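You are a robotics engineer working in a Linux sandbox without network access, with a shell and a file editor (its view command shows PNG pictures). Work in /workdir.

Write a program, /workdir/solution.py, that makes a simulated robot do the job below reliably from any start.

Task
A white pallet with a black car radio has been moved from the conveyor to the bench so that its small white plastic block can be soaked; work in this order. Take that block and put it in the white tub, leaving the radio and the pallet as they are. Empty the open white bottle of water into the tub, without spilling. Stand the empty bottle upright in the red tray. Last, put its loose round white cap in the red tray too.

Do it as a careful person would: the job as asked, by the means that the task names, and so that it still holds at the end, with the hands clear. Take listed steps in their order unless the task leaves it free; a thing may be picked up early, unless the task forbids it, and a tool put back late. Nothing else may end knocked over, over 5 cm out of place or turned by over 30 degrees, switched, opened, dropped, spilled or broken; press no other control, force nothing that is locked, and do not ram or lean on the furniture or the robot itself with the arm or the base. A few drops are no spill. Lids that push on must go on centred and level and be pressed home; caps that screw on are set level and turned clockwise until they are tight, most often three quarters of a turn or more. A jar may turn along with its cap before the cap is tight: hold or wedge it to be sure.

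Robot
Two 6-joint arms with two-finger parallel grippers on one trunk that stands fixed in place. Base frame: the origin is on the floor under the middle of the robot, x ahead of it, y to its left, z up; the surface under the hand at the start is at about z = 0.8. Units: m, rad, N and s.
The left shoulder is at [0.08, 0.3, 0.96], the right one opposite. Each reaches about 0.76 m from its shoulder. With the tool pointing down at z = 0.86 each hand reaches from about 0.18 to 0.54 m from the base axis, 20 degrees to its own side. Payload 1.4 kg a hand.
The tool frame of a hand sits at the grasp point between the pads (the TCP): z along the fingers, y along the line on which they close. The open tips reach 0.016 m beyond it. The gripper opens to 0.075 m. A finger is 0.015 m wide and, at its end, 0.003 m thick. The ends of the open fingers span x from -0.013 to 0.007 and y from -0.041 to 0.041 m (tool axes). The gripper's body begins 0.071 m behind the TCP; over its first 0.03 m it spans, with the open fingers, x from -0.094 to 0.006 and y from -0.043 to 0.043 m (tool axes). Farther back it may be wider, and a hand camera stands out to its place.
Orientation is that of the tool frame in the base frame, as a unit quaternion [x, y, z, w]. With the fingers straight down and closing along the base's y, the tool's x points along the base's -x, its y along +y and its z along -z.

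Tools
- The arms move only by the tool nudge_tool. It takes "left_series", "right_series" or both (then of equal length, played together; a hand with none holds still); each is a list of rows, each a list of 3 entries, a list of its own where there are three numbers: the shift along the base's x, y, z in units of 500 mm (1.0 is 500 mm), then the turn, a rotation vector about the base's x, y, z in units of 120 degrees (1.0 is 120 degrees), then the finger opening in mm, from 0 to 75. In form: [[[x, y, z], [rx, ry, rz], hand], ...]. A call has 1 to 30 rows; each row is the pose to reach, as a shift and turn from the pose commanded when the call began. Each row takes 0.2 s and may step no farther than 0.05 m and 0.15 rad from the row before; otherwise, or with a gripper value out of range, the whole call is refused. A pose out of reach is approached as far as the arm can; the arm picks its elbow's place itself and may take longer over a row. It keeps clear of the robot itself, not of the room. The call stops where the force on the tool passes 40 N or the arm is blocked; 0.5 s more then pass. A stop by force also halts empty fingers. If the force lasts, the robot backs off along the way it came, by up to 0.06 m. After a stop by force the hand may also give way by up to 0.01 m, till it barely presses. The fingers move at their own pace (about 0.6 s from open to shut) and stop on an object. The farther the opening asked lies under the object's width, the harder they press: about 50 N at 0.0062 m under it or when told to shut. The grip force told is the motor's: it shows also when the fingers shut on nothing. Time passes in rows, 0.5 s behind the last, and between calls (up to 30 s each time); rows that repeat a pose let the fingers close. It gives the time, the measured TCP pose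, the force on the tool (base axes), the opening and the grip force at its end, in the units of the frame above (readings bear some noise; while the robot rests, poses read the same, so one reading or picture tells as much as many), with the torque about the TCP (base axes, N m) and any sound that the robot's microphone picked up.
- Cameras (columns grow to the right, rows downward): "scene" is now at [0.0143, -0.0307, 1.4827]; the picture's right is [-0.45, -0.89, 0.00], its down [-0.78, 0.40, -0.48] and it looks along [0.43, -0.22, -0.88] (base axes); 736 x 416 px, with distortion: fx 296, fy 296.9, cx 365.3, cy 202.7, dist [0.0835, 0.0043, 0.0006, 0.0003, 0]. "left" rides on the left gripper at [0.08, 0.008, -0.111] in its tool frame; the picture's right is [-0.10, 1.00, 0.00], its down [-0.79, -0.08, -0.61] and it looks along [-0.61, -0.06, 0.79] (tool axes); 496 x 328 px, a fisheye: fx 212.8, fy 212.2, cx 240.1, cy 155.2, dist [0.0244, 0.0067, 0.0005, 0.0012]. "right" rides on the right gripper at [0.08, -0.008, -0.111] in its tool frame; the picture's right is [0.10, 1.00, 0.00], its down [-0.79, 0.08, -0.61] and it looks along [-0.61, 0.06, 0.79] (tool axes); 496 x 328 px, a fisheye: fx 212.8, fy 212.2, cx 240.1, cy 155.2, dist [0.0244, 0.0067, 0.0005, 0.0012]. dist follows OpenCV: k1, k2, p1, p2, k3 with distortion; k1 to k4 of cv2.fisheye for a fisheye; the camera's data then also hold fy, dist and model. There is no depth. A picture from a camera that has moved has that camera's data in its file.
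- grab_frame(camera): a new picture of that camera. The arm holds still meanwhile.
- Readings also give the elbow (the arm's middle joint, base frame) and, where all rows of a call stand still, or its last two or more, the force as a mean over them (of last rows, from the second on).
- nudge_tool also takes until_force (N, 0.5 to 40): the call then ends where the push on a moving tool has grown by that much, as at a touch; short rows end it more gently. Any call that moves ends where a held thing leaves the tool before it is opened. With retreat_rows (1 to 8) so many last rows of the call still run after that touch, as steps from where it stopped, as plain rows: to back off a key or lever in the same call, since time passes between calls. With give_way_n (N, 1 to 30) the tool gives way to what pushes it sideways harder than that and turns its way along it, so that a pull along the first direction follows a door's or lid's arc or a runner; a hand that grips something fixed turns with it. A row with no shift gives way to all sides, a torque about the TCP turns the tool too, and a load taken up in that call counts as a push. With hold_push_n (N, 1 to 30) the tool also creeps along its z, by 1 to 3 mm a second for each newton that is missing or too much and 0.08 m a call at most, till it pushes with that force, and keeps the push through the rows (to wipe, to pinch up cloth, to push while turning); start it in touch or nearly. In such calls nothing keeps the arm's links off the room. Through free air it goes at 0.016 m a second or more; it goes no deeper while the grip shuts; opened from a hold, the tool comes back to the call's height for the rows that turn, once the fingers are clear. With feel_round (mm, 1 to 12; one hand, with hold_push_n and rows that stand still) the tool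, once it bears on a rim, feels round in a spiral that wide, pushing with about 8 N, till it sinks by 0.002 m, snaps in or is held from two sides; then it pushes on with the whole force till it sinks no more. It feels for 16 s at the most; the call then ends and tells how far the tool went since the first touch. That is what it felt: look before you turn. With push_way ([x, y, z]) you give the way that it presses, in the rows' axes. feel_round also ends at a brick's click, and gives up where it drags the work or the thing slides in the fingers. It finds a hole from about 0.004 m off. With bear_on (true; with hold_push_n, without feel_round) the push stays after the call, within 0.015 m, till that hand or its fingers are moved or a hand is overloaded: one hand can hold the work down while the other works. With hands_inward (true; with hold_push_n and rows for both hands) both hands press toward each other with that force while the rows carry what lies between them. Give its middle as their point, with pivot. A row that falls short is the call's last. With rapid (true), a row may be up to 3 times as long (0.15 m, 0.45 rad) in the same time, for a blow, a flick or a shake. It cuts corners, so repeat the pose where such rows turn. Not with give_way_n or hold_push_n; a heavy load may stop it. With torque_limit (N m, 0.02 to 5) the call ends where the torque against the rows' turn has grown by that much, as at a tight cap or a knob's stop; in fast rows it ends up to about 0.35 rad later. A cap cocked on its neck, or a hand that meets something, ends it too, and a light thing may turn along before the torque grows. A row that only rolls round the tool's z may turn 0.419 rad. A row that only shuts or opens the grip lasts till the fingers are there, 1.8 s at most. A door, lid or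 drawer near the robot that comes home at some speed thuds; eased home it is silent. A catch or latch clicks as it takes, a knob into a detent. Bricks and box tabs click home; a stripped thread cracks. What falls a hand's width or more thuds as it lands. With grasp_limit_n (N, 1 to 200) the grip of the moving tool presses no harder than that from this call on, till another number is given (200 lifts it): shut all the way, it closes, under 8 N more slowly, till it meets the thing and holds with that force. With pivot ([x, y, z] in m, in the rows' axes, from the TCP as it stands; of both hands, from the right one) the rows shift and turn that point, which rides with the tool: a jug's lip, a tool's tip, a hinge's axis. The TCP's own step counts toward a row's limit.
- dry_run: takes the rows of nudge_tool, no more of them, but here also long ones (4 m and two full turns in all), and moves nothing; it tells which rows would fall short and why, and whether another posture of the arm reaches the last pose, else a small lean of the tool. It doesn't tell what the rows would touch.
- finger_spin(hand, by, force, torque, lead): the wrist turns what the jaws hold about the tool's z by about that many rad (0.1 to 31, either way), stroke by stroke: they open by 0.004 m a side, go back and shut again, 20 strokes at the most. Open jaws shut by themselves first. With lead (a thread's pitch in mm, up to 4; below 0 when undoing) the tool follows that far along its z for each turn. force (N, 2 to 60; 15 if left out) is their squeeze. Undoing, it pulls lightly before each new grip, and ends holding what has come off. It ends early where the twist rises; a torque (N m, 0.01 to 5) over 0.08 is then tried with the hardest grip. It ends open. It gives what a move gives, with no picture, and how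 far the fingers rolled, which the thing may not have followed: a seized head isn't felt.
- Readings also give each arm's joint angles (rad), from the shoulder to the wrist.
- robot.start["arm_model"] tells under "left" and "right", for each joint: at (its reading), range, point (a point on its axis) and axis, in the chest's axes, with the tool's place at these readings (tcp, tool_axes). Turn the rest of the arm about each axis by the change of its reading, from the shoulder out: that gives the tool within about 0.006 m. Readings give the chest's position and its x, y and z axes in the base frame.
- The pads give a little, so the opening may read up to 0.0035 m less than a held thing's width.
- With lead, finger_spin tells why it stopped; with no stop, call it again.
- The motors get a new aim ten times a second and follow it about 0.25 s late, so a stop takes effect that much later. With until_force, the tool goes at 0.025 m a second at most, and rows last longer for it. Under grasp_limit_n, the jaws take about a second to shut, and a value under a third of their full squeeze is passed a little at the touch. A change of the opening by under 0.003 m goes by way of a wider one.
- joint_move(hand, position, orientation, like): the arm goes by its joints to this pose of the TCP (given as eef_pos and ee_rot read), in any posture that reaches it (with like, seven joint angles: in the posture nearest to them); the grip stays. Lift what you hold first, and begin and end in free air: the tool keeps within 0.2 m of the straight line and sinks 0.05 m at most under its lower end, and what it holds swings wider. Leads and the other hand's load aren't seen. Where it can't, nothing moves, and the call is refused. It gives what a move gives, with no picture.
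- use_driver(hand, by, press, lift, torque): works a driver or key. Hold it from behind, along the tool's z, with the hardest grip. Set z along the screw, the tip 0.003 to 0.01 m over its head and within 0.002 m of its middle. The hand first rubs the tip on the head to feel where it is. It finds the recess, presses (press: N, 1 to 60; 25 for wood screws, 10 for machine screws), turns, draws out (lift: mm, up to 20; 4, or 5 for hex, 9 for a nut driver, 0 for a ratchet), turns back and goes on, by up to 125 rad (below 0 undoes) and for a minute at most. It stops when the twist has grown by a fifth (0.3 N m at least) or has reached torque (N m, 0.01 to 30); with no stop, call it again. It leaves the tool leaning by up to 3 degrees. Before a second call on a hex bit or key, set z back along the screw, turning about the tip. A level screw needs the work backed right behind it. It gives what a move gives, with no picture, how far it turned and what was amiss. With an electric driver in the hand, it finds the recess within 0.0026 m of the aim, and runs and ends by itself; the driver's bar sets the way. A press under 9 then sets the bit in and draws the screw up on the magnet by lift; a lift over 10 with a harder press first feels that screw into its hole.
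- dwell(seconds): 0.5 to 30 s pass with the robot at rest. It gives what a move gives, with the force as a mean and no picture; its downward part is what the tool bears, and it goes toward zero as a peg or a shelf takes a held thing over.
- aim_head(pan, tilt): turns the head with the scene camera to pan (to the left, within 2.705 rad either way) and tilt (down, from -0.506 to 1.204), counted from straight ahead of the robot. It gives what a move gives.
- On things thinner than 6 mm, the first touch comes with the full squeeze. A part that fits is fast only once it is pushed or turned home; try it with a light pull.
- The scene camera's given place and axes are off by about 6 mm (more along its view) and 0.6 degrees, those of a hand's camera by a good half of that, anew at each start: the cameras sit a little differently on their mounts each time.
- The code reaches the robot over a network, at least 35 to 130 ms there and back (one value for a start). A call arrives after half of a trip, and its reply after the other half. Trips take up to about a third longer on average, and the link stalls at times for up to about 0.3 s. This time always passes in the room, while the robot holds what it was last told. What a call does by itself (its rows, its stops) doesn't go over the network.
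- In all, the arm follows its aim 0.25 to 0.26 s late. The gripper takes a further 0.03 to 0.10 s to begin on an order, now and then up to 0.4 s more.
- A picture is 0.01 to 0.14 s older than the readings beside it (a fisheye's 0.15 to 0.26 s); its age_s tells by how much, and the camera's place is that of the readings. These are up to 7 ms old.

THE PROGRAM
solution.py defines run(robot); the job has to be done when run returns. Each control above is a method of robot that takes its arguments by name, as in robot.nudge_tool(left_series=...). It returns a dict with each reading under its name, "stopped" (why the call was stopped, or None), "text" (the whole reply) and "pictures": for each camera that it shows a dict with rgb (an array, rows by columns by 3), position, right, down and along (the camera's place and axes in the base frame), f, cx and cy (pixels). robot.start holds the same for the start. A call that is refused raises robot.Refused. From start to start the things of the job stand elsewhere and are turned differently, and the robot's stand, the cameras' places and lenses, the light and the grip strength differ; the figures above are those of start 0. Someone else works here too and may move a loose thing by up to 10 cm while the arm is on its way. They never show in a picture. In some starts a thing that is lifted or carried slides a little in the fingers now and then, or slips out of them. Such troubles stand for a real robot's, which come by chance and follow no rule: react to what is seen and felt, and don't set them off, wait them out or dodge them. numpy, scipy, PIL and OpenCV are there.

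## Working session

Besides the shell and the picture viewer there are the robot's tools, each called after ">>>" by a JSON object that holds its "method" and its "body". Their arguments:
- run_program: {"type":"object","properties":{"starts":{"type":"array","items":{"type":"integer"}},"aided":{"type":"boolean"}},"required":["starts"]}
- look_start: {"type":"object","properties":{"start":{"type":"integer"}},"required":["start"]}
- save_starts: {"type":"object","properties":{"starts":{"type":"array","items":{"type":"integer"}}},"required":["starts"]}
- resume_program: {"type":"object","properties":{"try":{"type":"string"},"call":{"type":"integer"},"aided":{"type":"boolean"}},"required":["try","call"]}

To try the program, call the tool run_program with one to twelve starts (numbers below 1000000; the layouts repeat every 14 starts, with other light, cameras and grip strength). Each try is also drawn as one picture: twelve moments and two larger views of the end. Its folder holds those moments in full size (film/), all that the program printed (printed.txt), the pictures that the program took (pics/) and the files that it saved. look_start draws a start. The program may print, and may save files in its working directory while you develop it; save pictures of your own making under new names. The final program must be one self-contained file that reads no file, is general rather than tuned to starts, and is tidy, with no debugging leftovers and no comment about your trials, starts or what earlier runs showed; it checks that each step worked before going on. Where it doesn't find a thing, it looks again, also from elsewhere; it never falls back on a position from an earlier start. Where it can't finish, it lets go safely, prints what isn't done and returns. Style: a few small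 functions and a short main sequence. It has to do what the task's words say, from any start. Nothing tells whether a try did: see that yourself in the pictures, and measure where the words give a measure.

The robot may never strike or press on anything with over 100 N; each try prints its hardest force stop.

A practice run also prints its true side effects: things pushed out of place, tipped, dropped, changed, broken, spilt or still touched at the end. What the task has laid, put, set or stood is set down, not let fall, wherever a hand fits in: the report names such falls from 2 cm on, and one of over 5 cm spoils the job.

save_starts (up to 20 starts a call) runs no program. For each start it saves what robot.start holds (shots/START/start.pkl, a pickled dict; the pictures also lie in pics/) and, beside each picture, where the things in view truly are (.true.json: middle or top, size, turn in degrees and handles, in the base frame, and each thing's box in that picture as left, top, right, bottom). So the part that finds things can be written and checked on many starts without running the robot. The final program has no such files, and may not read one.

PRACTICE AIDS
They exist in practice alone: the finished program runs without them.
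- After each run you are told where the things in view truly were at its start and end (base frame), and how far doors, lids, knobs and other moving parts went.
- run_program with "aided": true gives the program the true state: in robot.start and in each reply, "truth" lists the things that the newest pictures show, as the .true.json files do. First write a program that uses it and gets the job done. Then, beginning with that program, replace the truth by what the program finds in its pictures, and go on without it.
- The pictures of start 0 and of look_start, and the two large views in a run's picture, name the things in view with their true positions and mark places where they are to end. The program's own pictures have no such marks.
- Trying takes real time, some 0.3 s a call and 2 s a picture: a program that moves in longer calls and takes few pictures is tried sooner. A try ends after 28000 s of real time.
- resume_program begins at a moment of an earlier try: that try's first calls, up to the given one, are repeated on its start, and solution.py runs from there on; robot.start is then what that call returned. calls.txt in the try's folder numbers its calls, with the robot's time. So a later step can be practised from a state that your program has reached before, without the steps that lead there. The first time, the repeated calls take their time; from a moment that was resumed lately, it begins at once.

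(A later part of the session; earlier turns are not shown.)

View /workdir/v/a.png

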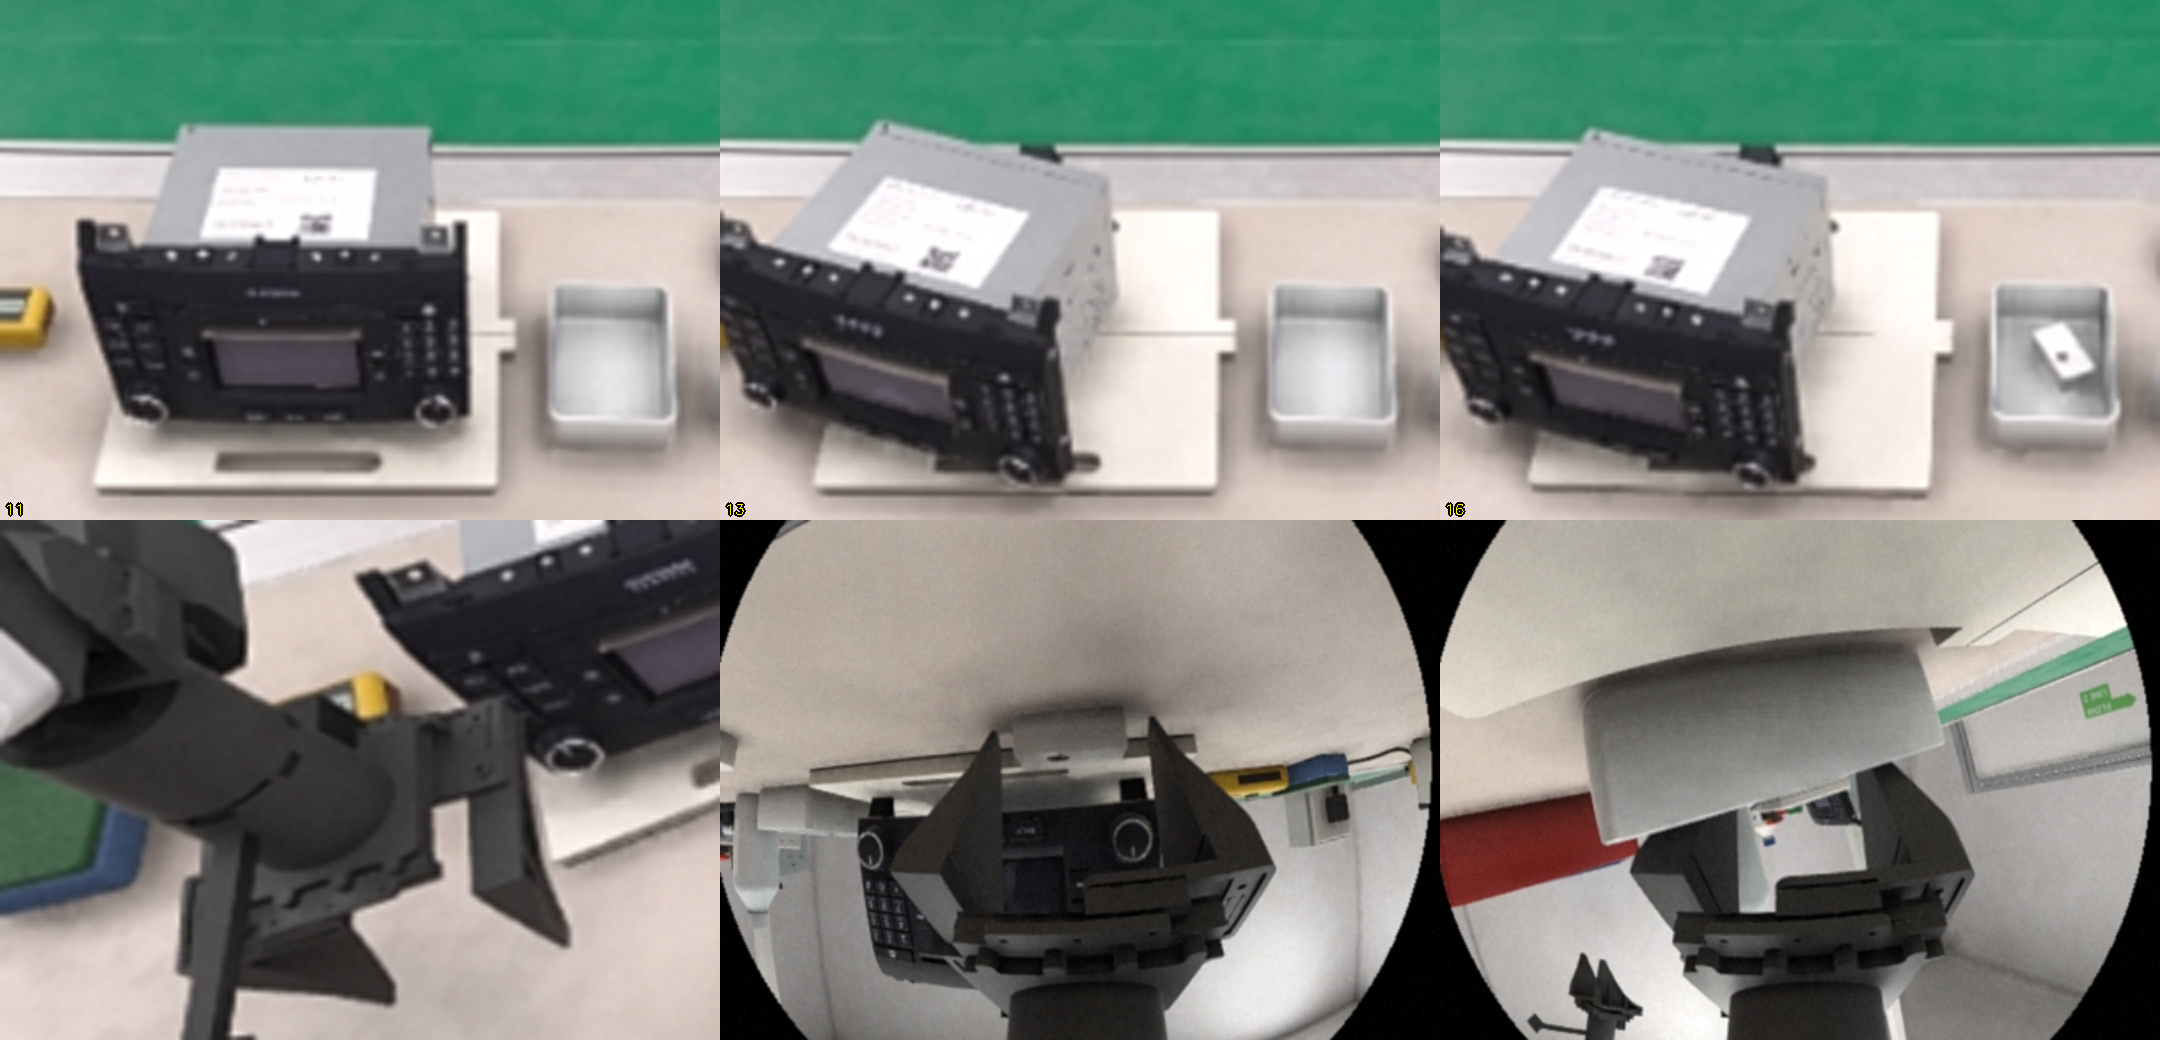

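```bash
cd /workdir && wc -l src/*.py && cat src/1_head.py
```

```text
  207 src/1_head.py
  188 src/2_see.py
  217 src/3_arm.py
  241 src/4_skills.py
   33 src/9_debug.py
  886 total
"""Soak the pallet's block: block into the tub, water over it, bottle and cap into the red tray.

The head camera maps the bench. Near a thing, the hand's own camera tells where the hand truly is on that map.
Lengths are in metres and angles in degrees, unless noted; a thing's pose is that of the middle of its foot.
"""
import copy
import functools
from typing import NamedTuple

import cv2
import numpy as np
from scipy import ndimage
from scipy.spatial.transform import Rotation as Rot

BENCH = 0.80
UP = np.array([0.0, 0.0, 1.0])
MAP, MAP_STEP = ((0.15, 0.95), (-0.6, 0.6)), 0.004


class Shape(NamedTuple):
    size: tuple                 # along its x, y and z; the fingers close along y
    corner: float               # radius of its upright corners
    far_match: float            # a poorer fit to a picture of the whole bench is not this thing
    near_match: float           # the same for a close look
    hole: tuple = ()            # a dark spot, then the light spots that it stands out against


THINGS = {
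    "tub": Shape((0.130, 0.090, 0.040), 0.010, 0.65, 0.65),
    "bottle": Shape((0.060, 0.060, 0.148), 0.030, 0.55, 0.47, ((0, 0, 0.148), (0, 0, 0.12), (0, 0, 0.1))),
    "tray": Shape((0.160, 0.110, 0.055), 0.008, 0.5, 0.5),
    "cap": Shape((0.030, 0.030, 0.016), 0.015, 0.92, 0.55),
    "block": Shape((0.026, 0.050, 0.018), 0.0005, 0.75, 0.92,
                   tuple((x, y, 0.018) for x, y in ((-0.004, -0.006), (-0.004, -0.016), (-0.004, 0.004), (0.006, -0.006)))),
}
SIZE = {name: np.array(shape.size) for name, shape in THINGS.items()}
ROUND, FLAT, BOXES = ("cap", "bottle"), ("cap", "block"), ("tub", "tray")
FLOOR = 0.004                   # thickness of a box's bottom
BOTTLE_PROFILE = [(0.026, 0.0), *((0.03, z) for z in np.linspace(0.005, 0.098, 10)), (0.027, 0.108),
                  (0.018, 0.119), (0.0125, 0.125), (0.0145, 0.13), (0.012, 0.134), (0.0115, 0.148)]
OPENING = {"block": 75, "cap": 60, "bottle": 75}        # mm, on the way to each
POUR_TILTS = np.array([55, 68, 78, 85, 92, 99, 106, 114, 122, 130.0])

# In the tool frame: the spot of the pads that takes flat things, the camera, and the hull of a shut finger.
PINCH, CAMERA = np.array([-0.001, 0.0, 0.008]), np.array([0.08, 0.0, -0.111])
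FINGER = np.array([(-0.013, 0, 0.018), (0.007, 0, 0.018), (0.007, 0.005, 0.018), (0.007, 0, -0.06),
                   (0.007, 0.032, -0.05), (-0.07, 0, -0.05), (-0.02, 0, 0)])


class Trouble(Exception):
    """A step did not go as planned; a new look may put it right."""


# ---------------------------------------------------------------- geometry

class Pose:
    """One rigid pose, or a stack of them."""

    def __init__(self, p, rot):
        self.p, self.rot = np.asarray(p, float), rot

    def __mul__(self, other):
        return Pose(self.p + self.rot.apply(other.p), self.rot * other.rot)

    def __getitem__(self, index):
        return Pose(self.p[index], self.rot[index])

    def inv(self):
        return Pose(-self.rot.inv().apply(self.p), self.rot.inv())

    def shifted(self, by):
        return Pose(self.p + by, self.rot)

    def points(self, local):
        return self.p[..., None, :] + np.asarray(local) @ np.swapaxes(self.rot.as_matrix(), -1, -2)

    def axis(self, index):
        return self.rot.as_matrix()[..., index]

    def yaw(self):
        x = self.axis(0)
        return np.degrees(np.arctan2(x[..., 1], x[..., 0]))

    def lean(self):
        """The angle of its z from straight down."""
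        return np.degrees(np.arccos(np.clip(-self.axis(2)[..., 2], -1, 1)))


def turn(yaw, pitch=0.0):
    return Rot.from_euler("ZY", np.stack(np.broadcast_arrays(yaw, pitch), -1), degrees=True)


def tool(heading, lean):
    """Fingers closing level, leaning from straight down toward a heading."""
    return turn(heading, 180.0 - lean)


def grid(*axes):
    return [a.ravel() for a in np.meshgrid(*axes, indexing="ij")]


def dot(a, b):
    return (a * b).sum(-1)


def scatter(spread, count):
    return np.random.default_rng(1).uniform(-1, 1, (count, len(spread))) * spread


def maximise(score, seeds, spread, rounds=12, keep=20, count=200):
    """Evolve the best of the seeds (rows) toward a peak of the score; gives the best score and its row."""
    rng = np.random.default_rng(0)
    rows, scores = seeds, score(seeds)
    for k in range(rounds):
        order = np.argsort(-scores)[:keep]
        rows, scores = rows[order], scores[order]
        a, b, c = rows[rng.integers(len(rows), size=(3, count))]
        noise = rng.standard_normal(a.shape) * rng.random((count, 1)) * spread * 0.1**(k / rounds)
        new = a + rng.choice([0.0, 0.6], (count, 1)) * (b - c) + noise
        rows, scores = np.vstack([rows, new]), np.r_[scores, score(new)]
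    return scores.max(), rows[scores.argmax()]


def best(options):
    return max(options, key=lambda option: option[0])


def interpolate(waypoints, step, angle):
    """Poses along straight lines through the waypoints, at most step and angle (rad) apart."""
    places, turns = [], []
    for a, b in zip(waypoints, waypoints[1:]):
        swing = (b.rot * a.rot.inv()).as_rotvec()
        count = int(max(np.linalg.norm(b.p - a.p) / step, np.linalg.norm(swing) / angle)) + 1
        part = np.linspace(0, 1, count + 1)[1:, None]
        places.append(a.p + part * (b.p - a.p))
        turns.append(Rot.from_rotvec(part * swing) * a.rot)
    return Pose(np.vstack(places), Rot.concatenate(turns))


def prism(across, above):
    """Signed distance to an upright solid, from the distances to its outline and to its top."""
    return np.hypot(np.maximum(across, 0), np.maximum(above, 0)) + np.minimum(np.maximum(across, above), 0)


def outline_distance(name, pose, points):
    """Signed distance from points to a thing's outline, seen from above."""
    radius = THINGS[name].corner
    beyond = abs((points - pose.p) @ pose.rot.as_matrix()) - SIZE[name] / 2 + radius
    return prism(beyond[..., 0], beyond[..., 1]) - radius


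@functools.cache
def mesh(name):
    """A thing's surface in its own frame: rings of corners from foot to top, and the planes of the bands of
    faces between them, with its bottom as the first band and its top as the last."""
    radius, ring, ways = THINGS[name].corner, [], []
    for quarter in range(4):
        a, b = SIZE[name][[quarter % 2, 1 - quarter % 2]] / 2 - radius
        side, bend = ([], np.arange(0, 90, 11.25)) if name in ROUND else (np.linspace(-b, b, 10)[1:-1], [0, 45, 90])
        ways.append(turn(90 * quarter + np.r_[np.zeros(len(side)), bend]).apply([1.0, 0, 0]))
        ring.append(turn(90.0 * quarter).apply([[a, y, 0] for y in [*side, *[b] * len(bend)]]))
    profile = BOTTLE_PROFILE if name == "bottle" else [(radius, z) for z in np.linspace(0, SIZE[name][2], 5)]
    corners = np.array([np.vstack(ring) + r * np.vstack(ways) + z * UP for r, z in profile])
    normals = np.cross(np.roll(corners, -1, 1)[:-1] - corners[:-1], np.diff(corners, axis=0))
    normals = np.concatenate([0 * normals[:1] - UP, normals, 0 * normals[:1] + UP])
    return corners, normals, dot(normals, corners[np.r_[0, :len(corners)]])




def solid(name, pose, swell=1.0):
    return pose.points(swell * mesh(name)[0].reshape(-1, 3))


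class Scene:
    """What stands on the bench, as last seen, and what has been done to it."""

    def __init__(self):
        self.things, self.clutter = {}, []
        self.offset = np.zeros(3)           # where a hand is on this map, less where its readings put it
        self.set_down, self.pours = set(), 0
        self.shade, self.dry_shade = None, None

    def inside(self, name, box):
        """Whether a thing is seen in a box, or was set down there and is seen nowhere else."""
        if name not in self.things:
            return name in self.set_down
        return outline_distance(box, self.things[box], self.things[name].p) < 0

    def watered(self):
        return self.pours > 0 and self.shade > self.dry_shade + 0.06

    def free_space(self, points, **slack):
        """Distance from points to the bench and what stands on it. Slack lets them come closer to a thing."""
        height = points[..., 2] - BENCH
        cells = [(points[..., k] - MAP[k][0]) / MAP_STEP for k in (0, 1)]
        gaps = [height + slack.get("bench", 0.012)]
        for top, across in self.clutter:
            gaps.append(prism(ndimage.map_coordinates(across, cells, order=1, mode="nearest"), height - top))
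        for name, pose in self.things.items():
            across, above = outline_distance(name, pose, points), height - SIZE[name][2]
            if name == "bottle":
                gap = np.minimum(prism(across, above + 0.035), prism(across + 0.013, above)) - 0.006
            else:
                gap = prism(abs(across + 0.002) - 0.002 if name in BOXES else across, above)
            gaps.append(gap + slack.get(name, 0))
        return np.min(gaps, axis=0)
```

```bash
cd /workdir && cat src/2_see.py
```

```text
# ---------------------------------------------------------------- seeing

def features(rgb, blur):
    """Layers: the edge's doubled direction (two), brightness, and two hues (cyan over red, green over blue)."""
    log = np.log(rgb.astype(np.float32) + 12)
    light = cv2.GaussianBlur(log.mean(2), (0, 0), blur - 0.4)
    cool = cv2.GaussianBlur(log[..., 1:].mean(2) - log[..., 0], (0, 0), blur)
    green = cv2.GaussianBlur(log[..., 1] - log[..., 2], (0, 0), blur)
    slopes = np.array([dx + 1j * dy for dy, dx in map(np.gradient, (light, 2.5 * cool))])
    strength = np.sqrt((abs(slopes)**2).sum(0)) + 1e-6
    edge = (slopes**2).sum(0) / strength / (cv2.GaussianBlur(strength, (0, 0), 2.5 * blur) + 0.006 / blur)
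    return np.float32(np.dstack([edge.real, edge.imag, light - np.percentile(light, 85), cool, green]))


def sample(layers, pixels):
    """The layers at pixels (column + i row), layer first; all zero outside the picture."""
    table = np.resize(pixels.astype(np.complex64), (pixels.size // 512 + 1, 512))
    values = cv2.remap(layers, table.real, table.imag, cv2.INTER_LINEAR)
    return values.reshape(table.size, -1)[:pixels.size].T.reshape(-1, *pixels.shape)


class View:
    """A picture with its camera, its features sharp and blurred, and the part of it that is clear to use."""

    def __init__(self, picture, correction=Pose(np.zeros(3), Rot.identity())):
        self.camera, self.position = picture, correction.points([picture["position"]])[0]
        self.axes = correction.rot.apply([picture[k] for k in ("right", "down", "along")]).T
        self.on_hand = picture["model"] == "fisheye"
        self.layers = {blur: features(picture["rgb"], blur) for blur in (1, 2.5)}
        rows, columns = np.indices(picture["rgb"].shape[:2])
        self.clear = np.float32(np.hypot(columns - picture["cx"], rows - picture["cy"]) < 1.12 * picture["f"])

    def pixels(self, points):
        x, y, z = np.moveaxis((points - self.position) @ self.axes, -1, 0)
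        lens, off = self.camera, np.hypot(x, y) + 1e-9
        if self.on_hand:
            r, terms = np.arctan2(off, z), lens["dist"]
        else:
            r, terms = off / np.maximum(z, 0.05), lens["dist"][[0, 1, 4]]
        scale = r * np.polyval([*terms[::-1], 1.0], r * r) / off
        return lens["f"] * x * scale + lens["cx"] + 1j * (lens["fy"] * y * scale + lens["cy"])

    def colours(self, points):
        return sample(self.layers[1], self.pixels(points))[2:]

    def without(self, *solids):
        """The view less what the hulls of those sets of points cover."""
        view = copy.copy(self)
        view.clear = self.clear.copy()
        for points in solids:
            pixels = self.pixels(points[(points - self.position) @ self.axes[:, 2] > 0])
            if len(pixels):
                hull = cv2.convexHull(np.int32(np.c_[pixels.real, pixels.imag].round()))
                cv2.fillConvexPoly(view.clear, hull, 0)
                cv2.polylines(view.clear, [hull], True, 0, 9 if self.on_hand else 3)
        return view


def contour(view, name, poses):
    """The edges that a stack of poses of a thing would show. For each piece: the number of its pose, its middle
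    and its run in the picture, and whether it belongs to the silhouette or only to the rim of the top."""
    corners, normals, offsets = mesh(name)
    eyes = poses.rot.inv().apply(view.position - poses.p)
    facing = np.int8(np.tensordot(eyes, normals, (1, 2)) > offsets)
    level, upright = np.diff(facing, axis=1), (np.roll(facing, 1, 2) - facing)[:, 1:-1]
    level[:, -1] += 2 * facing[:, -1] * facing[:, -2]
    kinds = np.concatenate([level, upright], 1).reshape(len(eyes), -1)
    starts = np.concatenate([corners, corners[:-1]]).reshape(-1, 3)
    ends = np.concatenate([np.roll(corners, -1, 1), corners[1:]]).reshape(-1, 3)
    owner, piece = np.nonzero(kinds)
    axes, kind = poses.rot.as_matrix()[owner], kinds[owner, piece]
    a, b = (view.pixels(poses.p[owner] + np.einsum("nij,nj->ni", axes, p[piece])) for p in (starts, ends))
    return owner, (a + b) / 2, (b - a) * np.sign(kind), kind != 2


def match(view, name, poses, blur=1):
    """How well each of a stack of poses of a thing fits a picture: about 1 for the true one. Edges must run
    along its contour, and what lies inside must be red for the tray, else white and cooler than the bench."""
    owner, middle, run, outer = contour(view, name, poses)
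    out = 1j * run / (abs(run) + 1e-9)
    on, inside, outside = (sample(view.layers[blur], middle + away * blur * out) for away in (0, -2.2, 2.2))
    length = abs(run) * sample(view.clear, middle)[0]

    def mean(values, share=1):
        total, seen, whole = (np.bincount(owner, x * share, len(poses.p)) for x in (values * length, length, abs(run)))
        return total / np.maximum(seen, (0.45 if view.on_hand else 0.75) * whole + 1e-9)

    score = mean(np.minimum(((on[0] + 1j * on[1]) * out.conj()**2).real / 1.8, 1))
    if name == "tray":
        return score + mean(0.5 * np.tanh((outside[3] - inside[3]) / 0.4) - 0.4 * (inside[3] > -0.4), outer)
    tint = mean(np.tanh((inside[3] - outside[3]) / 0.035), outer)
    dark, gaudy = (-1.3 if view.on_hand else -0.6) - inside[2], 2 * np.hypot(inside[3], inside[4]) - 0.5
    score += 0.5 * (abs(tint) if name == "block" else tint) - mean(np.clip(4 * np.maximum(dark, gaudy), 0, 1), outer)
    if THINGS[name].hole and not (name == "bottle" and view.on_hand):
        light = view.colours(poses.points(THINGS[name].hole))[0]
        score += 0.25 * np.tanh((light[:, 1:].min(1) - light[:, 0]) / 0.2)
    return score


def search(view, name, scene):
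    """Where on the bench a picture shows a thing, or None. Small things lie clear of all else."""
    small = name in FLAT
    step = 0.004 if small else 0.007
    spots = np.column_stack(grid(np.arange(0.25, 0.8, step), np.arange(-0.52, 0.46, step), [BENCH]))

    def possible(places):
        within = ((places >= spots[0]) & (places <= spots[-1])).all(1)
        return within & (scene.free_space(places + 0.005 * UP) > 0.006) if small else within

    def poses(rows):
        return Pose(np.c_[rows[:, :2], np.full(len(rows), BENCH)], turn(rows[:, 2]))

    def merit(rows):
        return match(view, name, poses(rows)) - ~possible(poses(rows).p)

    light, cool, _ = view.colours(spots + 0.7 * SIZE[name][2] * UP)
    cool -= np.percentile(cool[light > -0.25], 30)
    likely = possible(spots) & (cool < -0.4 if name == "tray" else (cool > 0.012) & (cool < 0.25) & (light > -0.6))
    if likely.sum() < 6:
        return None
    index, yaw = grid(np.flatnonzero(likely), [0] if name in ROUND else np.arange(0, 360 if small else 180, 15))
    parts = np.array_split(np.c_[spots[index, :2], yaw], 6 + len(yaw) // 5000)
    score, row = best(maximise(merit, seeds, [0.005, 0.005, 8], 8, count=100) for seeds in parts)
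    debug('search', name, round(score, 2), row)
    return poses(row[None])[0] if score > THINGS[name].far_match else None


def refine(view, name, expected, shifts, turns):
    """The pose near the expected one that fits a hand's picture best, and its score. The thing is looked for
    within those shifts along, and turns about, its own axes."""
    middle, spread = SIZE[name][2] / 2 * UP, np.r_[shifts, turns]

    def poses(rows):
        rot = Rot.from_rotvec(rows[:, 3:], degrees=True)
        return expected * Pose(middle + rows[:, :3] - rot.apply(middle), rot)

    def merit(blur):
        return lambda rows: match(view, name, poses(rows), blur) - 0.05 * dot(rows, rows / spread**2)

    fine = np.r_[np.minimum(shifts, 0.007), np.array(turns) / 3]
    rough = [maximise(merit(2.5), seeds, fine, 8)[1] for seeds in np.split(scatter(spread, 20000), 5)]
    score, row = best(maximise(merit(1), row + scatter(fine, 1500), fine / 1.5, 14) for row in rough)
    return score, poses(row[None])[0]


def map_clutter(view):
    """The dark or gaudy things on the bench, as a height and a map of the distance to what stands that high.
    A wide dark patch is a radio's face, with its case behind it and its flat pallet round it."""
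    x, y = np.meshgrid(*(np.arange(*span, MAP_STEP) for span in MAP), indexing="ij")
    points = np.dstack([x, y, np.full_like(x, BENCH + 0.035)])
    colours = view.colours(points)
    middle = (abs(x - 0.5) < 0.12) & (abs(y) < 0.45) & (colours[0] > -0.25)
    light, cool, green = (layer - np.median(layer[middle]) for layer in colours)
    bench = ndimage.binary_opening((abs(light) < 0.2) & (np.hypot(cool, green) < 0.05), iterations=3)
    beyond_edge = np.maximum.accumulate(bench) & (sample(view.clear, view.pixels(points))[0] > 0.9)
    dark = ndimage.binary_fill_holes(ndimage.binary_closing(beyond_edge & (light < -0.8), iterations=2))
    faces = ndimage.binary_opening(dark & (abs(cool) < 0.4), np.ones((24, 40)))
    faces = ndimage.binary_dilation(faces, iterations=12, mask=dark)
    to_tall = ndimage.distance_transform_edt(~ndimage.binary_dilation(faces, [[0], [1], [1]], 25), MAP_STEP)
    low = beyond_edge & ((light < -0.65) | (np.hypot(cool, green) > 0.25)) & (to_tall > 0.07)
    return [(0.155, to_tall), (0.06, ndimage.distance_transform_edt(~ndimage.binary_opening(low), MAP_STEP) - 0.005)]


def tub_shade(view, tub):
    """How dark and blue the inside of the tub is; water adds to both."""
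    spots = np.column_stack(grid(np.linspace(-0.045, 0.045, 19), np.linspace(-0.028, 0.028, 13), [0.028]))
    light, cool, _ = view.colours(tub.points(spots))
    return np.mean(2 * cool - light)


def camera_error(view, hand, width):
    """How far a hand's camera sits from its given place (tool frame), by where it shows the dark finger tips."""
    tip = np.array([(-0.021, 0, -0.005), (-0.005, 0, 0.015), (0.006, 0, 0.015), (0.006, 0.002, 0.015), (0.006, 0.01, -0.02)])
    line = np.vstack([np.linspace(a, b, 6, endpoint=False) for a, b in zip(tip, tip[1:])]) + [0, width / 2, 0]

    def contrast(errors, side):
        pixels = view.pixels(hand.points(line * [1, side, 1] - errors[:, None]))
        run = np.diff(pixels)
        middle, across, weights = pixels[:, :-1] + run / 2, side * 1j * run / abs(run), np.sqrt(abs(run))
        outside, inside = (sample(view.layers[1], middle + away * across)[2] for away in (-1, 1))
        return dot(np.tanh(outside - inside), weights) / weights.sum(1)

    spread = np.array([0.01, 0.008, 0.012])
    score, error = maximise(lambda rows: contrast(rows, 1) + contrast(rows, -1), scatter(spread, 2000), spread / 4)
    debug('camera', round(score, 2), error * 1000)
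    return error if score > 0.4 and all(abs(error) < 1.2 * spread) else np.zeros(3)
```

```bash
cd /workdir && cat src/3_arm.py
```

```text
# ---------------------------------------------------------------- arms

class Arm:
    """One arm, with its readings put right by what the hands' cameras last saw."""

    def __init__(self, robot, scene, side):
        self.robot, self.scene, self.side, self.sign = robot, scene, side, 1 if side == "left" else -1
        self.reply, self.opening, self.twist = robot.start, 75, Rot.identity()
        self.held, self.grip, self.taken_at = None, None, None      # the grip is the thing's pose in the tool frame
        self.parking = Pose([0.30, 0.55 * self.sign, 1.05], tool(45.0 * self.sign, 40.0))
        self.camera_error = camera_error(View(robot.start["pictures"][side]), self.reading(), self.width())

    def reading(self):
        return Pose(self.reply[self.side + "_eef_pos"], Rot.from_quat(self.reply[self.side + "_ee_rot"]))

    def pose(self):
        return self.reading().shifted(self.scene.offset) * Pose(np.zeros(3), self.twist)

    def width(self):
        return self.reply[self.side + "_width"]

    def view(self):
        """A new picture from the hand's camera, without the fingers."""
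        picture = self.robot.grab_frame(camera=self.side)["pictures"][self.side]
        view = View(picture, self.pose() * Pose(self.camera_error, Rot.identity()) * self.reading().inv())
        return view.without(*(self.pose().points((FINGER + [0, self.width() / 2, 0]) * [1, side, 1]) for side in (-1, 1)))

    def move(self, *waypoints, step=0.03, angle=0.1, rest=0, **options):
        """Go from the measured pose through the waypoints; this also takes up the joints' sag."""
        origin = self.pose()
        path = interpolate([origin, *waypoints] + [waypoints[-1]] * rest, step, angle)
        for first in range(0, len(path.p), 30):
            part = path[first:first + 30]
            shifts = (part.p - origin.p) / 0.5
            turns = (part.rot * origin.rot.inv()).as_rotvec(degrees=True) / 120
            rows = [[s.tolist(), t.tolist(), self.opening] for s, t in zip(shifts, turns)]
            self.reply = self.robot.nudge_tool(**{self.side + "_series": rows}, **options)
            origin = part[-1]
            self.check_hold()
            if self.reply["stopped"]:
                raise Trouble(f"the {self.side} arm was stopped: {self.reply['stopped']}")

    def settle(self, goal, within=0.003, at_most=0.015):
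        if np.linalg.norm(self.pose().p - goal.p) > within:
            self.move(goal, step=0.015)
        debug('settled', (self.pose().p - goal.p) * 1000)
        if np.linalg.norm(self.pose().p - goal.p) > at_most:
            raise Trouble(f"the {self.side} hand does not get to its place")

    def set_opening(self, opening, **options):
        self.opening = opening
        self.move(self.pose(), rest=2, **options)

    def check_hold(self):
        if self.held and not -0.007 < self.width() - SIZE[self.held][1] < 0.006:
            lost, self.held = self.held, None
            raise Trouble(f"the {lost} is not in the fingers")

    def posture(self, hand):
        """For a stack of tool poses: the margin to the joints' limits (rad) and points along the wrist."""
        base, upper, fore = self.scene.offset + [0.06, 0.3 * self.sign, 0.96], 0.264, 0.2523
        wrist = hand.p + hand.rot.apply([-0.0436, 0.0, -0.1665])
        out = (wrist - base) * [1, 1, 0]
        out /= np.linalg.norm(out, axis=1, keepdims=True)
        across, fingers, back = np.cross(UP, out), hand.axis(2), -hand.axis(0)
        pitch = np.arctan2(-fingers[:, 2], dot(fingers, out))
        top = out * np.sin(pitch)[:, None] + UP * np.cos(pitch)[:, None]
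        yaw = np.arcsin(np.clip(dot(fingers, across), -1, 1))
        roll = np.arctan2(dot(back, np.cross(top, fingers)), dot(back, top))
        knuckle = wrist - 0.074 * np.cross(across, top)
        r, h = dot(knuckle - base, out) - 0.02, knuckle[:, 2] - base[2]
        span = np.hypot(r, h)
        rise = np.arctan2(h, r) + np.arccos(np.clip((upper**2 + span**2 - fore**2) / (2 * upper * span), -1, 1))
        droop = np.arctan2(upper * np.sin(rise) - h, r - upper * np.cos(rise)) + 0.24
        elbow = base + out * (0.02 + upper * np.cos(rise))[:, None] + UP * upper * np.sin(rise)[:, None]
        margin = np.min([1.536 - abs(pitch - droop), 1.45 - abs(yaw), 2.06 - abs(roll),
                         10 * (upper + fore - span), 2.9 - rise - droop], axis=0)
        links = [wrist + 0.05 * top, (wrist + knuckle) / 2, knuckle, 0.7 * knuckle + 0.3 * elbow]
        return margin, np.stack(links, 1)


def hand_balls(opening, held=None, grip=None):
    """The hand, its camera and what it holds as balls (x, y, z, radius) in the tool frame."""
    finger = [(0.013, 0.003, (-0.009, 0.003)), (0.0, 0.005, (0.002, -0.014)), (-0.01, 0.006, (0.001, -0.022)),
              (-0.02, 0.007, (0.0, -0.034)), (-0.035, 0.010, (-0.003, -0.025, -0.047)),
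              (-0.052, 0.013, (-0.006, -0.033, -0.06, -0.082))]
    balls = [(x, side * (opening / 2 + r - 0.001), z, r) for z, r, xs in finger for x in xs for side in (-1, 1)]
    balls += [(x, y, -0.07, 0.015) for x in (-0.008, -0.044, -0.08) for y in (-0.03, 0.0, 0.03)]
    balls += [(-0.083, 0, -0.09, 0.015), (-0.044, 0, -0.1, 0.032), (-0.044, 0, -0.15, 0.034)]
    balls += [(x, 0, -0.122, 0.01) for x in (0.01, 0.035, 0.06)] + [(0.087, 0, -0.121, 0.022)]
    if held == "bottle":
        balls += [(*p, 0.012) for p in grip.points(turn(np.arange(0, 360, 90)).apply([0.02, 0, 0.01]))]
        balls += [(*p, 0.03) for p in grip.points(np.outer([0.03, 0.06, 0.09], UP))]
    elif held:
        balls += [(*p, 0.013) for p in grip.points([(0, side * (SIZE[held][1] / 2 - 0.013), 0.009) for side in (-1, 1)])]
    return np.array(balls)


# ---------------------------------------------------------------- planning

def clearance(scene, arm, hands, balls, handled, enough=0.03, **slack):
    """Room between the arm and all but the handled thing for a stack of tool poses, less a toll near the joints' limits."""
    margin, links = arm.posture(hands)
    room, near = np.zeros(len(margin)), margin > -0.3
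    if near.any():
        points = np.concatenate([hands[near].points(balls[:, :3]), links[near]], 1)
        radii = np.r_[balls[:, 3], [0.042] * links.shape[1]]
        room[near] = (scene.free_space(points, **slack, **{str(handled): 1.0}) - radii).min(1)
    return np.minimum(room, enough) - np.interp(margin, [-5, 0, 0.2, 0.8], [2, 0.02, 0.0025, 0])


def grip_for(name, lean):
    """The pose in the tool frame of an upright thing that is taken at such a lean."""
    rot = tool(0.0, lean).inv()
    spot = {"bottle": [0, 0, 0.085], "cap": [0, 0, 0.014], "block": [-0.003, 0, 0.014]}[name]
    return Pose(PINCH * (name in FLAT) - rot.apply(spot), rot)


def plan_grasp(scene, arm, name):
    """The merit of the best way to take a thing, its tool pose and its grip."""
    thing = scene.things[name]
    low, liked, high = {"bottle": (56, 65, 80), "cap": (15, 36, 50), "block": (15, 38, 50)}[name]
    headings = np.arange(-120, 121, 5.0) if name in ROUND else thing.yaw() + np.array([0.0, 180.0])
    heading, lean = grid(headings, np.arange(low, high + 1, 3.0))
    grips = grip_for(name, lean)
    hands = Pose(np.tile(thing.p, (len(lean), 1)), turn(heading)) * grips.inv()
    balls = hand_balls(OPENING[name] / 1000)
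    merit = np.minimum(clearance(scene, arm, hands, balls, name, bench=0.022 if name in FLAT else 0.012),
                       clearance(scene, arm, hands.shifted(-0.05 * hands.axis(2)), balls, name) + 0.005)
    merit -= 3e-4 * abs(lean - liked)
    return merit.max(), hands[merit.argmax()], grips[merit.argmax()]


def plan_release(scene, arm, name, grip, box):
    """The merit and tool pose of the best way to set a flat thing down in a box. It may be tipped a little."""
    limits = np.array([*(SIZE[box][:2] / 2 - 0.022), 0.004, 150, 12, 15])
    balls = hand_balls(SIZE[name][1] + 0.008, name, grip)

    def hands(rows):
        x, y, lift, heading, bank, rock = np.clip(rows, -limits, limits).T
        rot = Rot.from_euler("ZXY", np.c_[heading, bank, rock], degrees=True)
        edge = abs(rot.as_matrix()[:, 2, :2]) @ SIZE[name][:2] / 2
        return Pose(scene.things[box].points(np.c_[x, y, FLOOR + 0.004 + lift + edge]), rot) * grip.inv()

    def merit(rows):
        poses = hands(rows)
        room = np.minimum(clearance(scene, arm, poses, balls, name, bench=0.022, **{box: 0.007}),
                          clearance(scene, arm, poses.shifted(0.075 * UP), balls, name))
        height, off_centre = (poses * grip).p[:, 2] - BENCH - FLOOR, np.hypot(rows[:, 0], rows[:, 1])
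        return room - 0.35 * height - 0.02 * off_centre - 5e-5 * abs(rows[:, 4:]).sum(1)

    value, row = maximise(merit, scatter(limits, 5000), limits / 3, 16, 30)
    return value, hands(row[None])[0]


def plan_stand(scene, arm):
    """The tool pose that stands the held bottle in that corner of the tray which leaves the cap most room."""
    options, headings = [], np.arange(-110, 111, 5.0)
    for foot in scene.things["tray"].points(np.column_stack(grid([-0.032, 0.032], [-0.007, 0.007], [FLOOR]))):
        hands = Pose(np.tile(foot, (len(headings), 1)), turn(headings)) * arm.grip.inv()
        merit = np.min([clearance(scene, arm, hands.shifted(by), hand_balls(0.075), "bottle")
                        for by in (0, 0.07 * UP, -0.06 * hands.axis(2))], axis=0)
        later = copy.copy(scene)
        later.things = {**scene.things, "bottle": Pose(foot, turn(0.0))}
        for_cap = plan_release(later, arm, "cap", grip_for("cap", 36.0), "tray")[0]
        options.append((min(merit.max(), for_cap) + 0.1 * merit.max(), hands[merit.argmax()]))
    debug('stand', [round(option[0], 3) for option in options])
    return best(options)[1]


def plan_look(scene, arm, box):
    """A tool pose from which the hand's camera sees a box beside the held bottle."""
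    steepest = max(arm.grip.inv().lean() - 38, 25)
    heading, lean, side, distance = grid(np.arange(-100, 101, 10.0), steepest + np.arange(0, 11, 5), [-1, 1], [0.26, 0.3, 0.34])
    rot = tool(heading, lean)
    ray = np.c_[np.full(len(side), -0.234), 0.544 * side, np.full(len(side), 0.803)]
    hands = Pose(scene.things[box].p + 0.03 * UP - rot.apply(CAMERA + distance[:, None] * ray), rot)
    merit = clearance(scene, arm, hands, hand_balls(0.06, "bottle", arm.grip), "bottle", enough=0.05)
    merit -= 0.03 * np.linalg.norm(hands.p - arm.pose().p, axis=1) + 0.05 * distance
    debug('look', heading[merit.argmax()], lean[merit.argmax()], side[merit.argmax()], distance[merit.argmax()], merit.max())
    return hands[merit.argmax()]


def plan_pour(scene, arm):
    """Tool poses that tip the held bottle step by step with its mouth low over the tub."""
    tub, heights = scene.things["tub"], np.arange(0.1, 0.2, 0.01)
    ways, sides = np.arange(-180, 180, 10.0), np.r_[-55:-14:10, 15:56:10]
    way, side, tilt, height = grid(ways, sides, POUR_TILTS, heights)
    rot = turn(way, tilt) * turn(side)
    throw = np.interp(tilt, [55, 80, 105, 125], [0.0, 0.02, 0.02, 0.003])
    mouths = tub.p + height[:, None] * UP - throw[:, None] * turn(way).apply([1.0, 0, 0])
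    hands = Pose(mouths - rot.apply(SIZE["bottle"][2] * UP), rot) * arm.grip.inv()
    room = clearance(scene, arm, hands, hand_balls(0.06, "bottle", arm.grip), "bottle")
    costs = (height + 5 * np.maximum(0.027 - room, 0)).reshape(-1, len(POUR_TILTS), len(heights))
    level, cost = costs.argmin(2), costs.min(2)
    way, side = grid(ways, sides)
    pick = np.argmin(cost.mean(1) + 0.5 * cost.max(1) + 0.03 * np.sin(np.radians(way - tub.yaw()))**2 + 2e-4 * abs(side))
    debug('pour', way[pick], side[pick], heights[level[pick]], cost[pick].max())
    if cost[pick].max() > 0.33:
        raise Trouble("there is no room to pour")
    return [hands[np.ravel_multi_index((pick, k, n), costs.shape)] for k, n in enumerate(level[pick])]


def travel(scene, arm, goal):
    """Take the hand to a pose in the open by the lowest path that is well clear."""
    here, balls, paths = arm.pose(), hand_balls(arm.width(), arm.held, arm.grip), []
    for level, inward in zip(*grid(np.arange(0.88, 1.15, 0.03), [-0.06, 0.0, 0.06, 0.12])):
        rise, drop = (end.shifted(max(level - end.p[2], 0) * UP) for end in (here, goal))
        across = interpolate([rise, drop], 0.02, 0.05)
        waypoints = [here, rise, across[len(across.p) // 2].shifted([-inward, 0, 0]), drop, goal]
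        room = clearance(scene, arm, interpolate(waypoints, 0.02, 0.1), balls, arm.held, enough=0.05)
        paths.append((-np.linalg.norm(0.05 - room, 4) - 0.03 * (level + abs(inward)), waypoints, room))
    _, waypoints, room = best(paths)
    debug('travel', np.array([room[0], room.min(), room[-1]]), waypoints[2].p)
    for last, waypoint in zip(waypoints, waypoints[1:]):
        if not np.allclose(waypoint.p, last.p):
            arm.move(waypoint)
```

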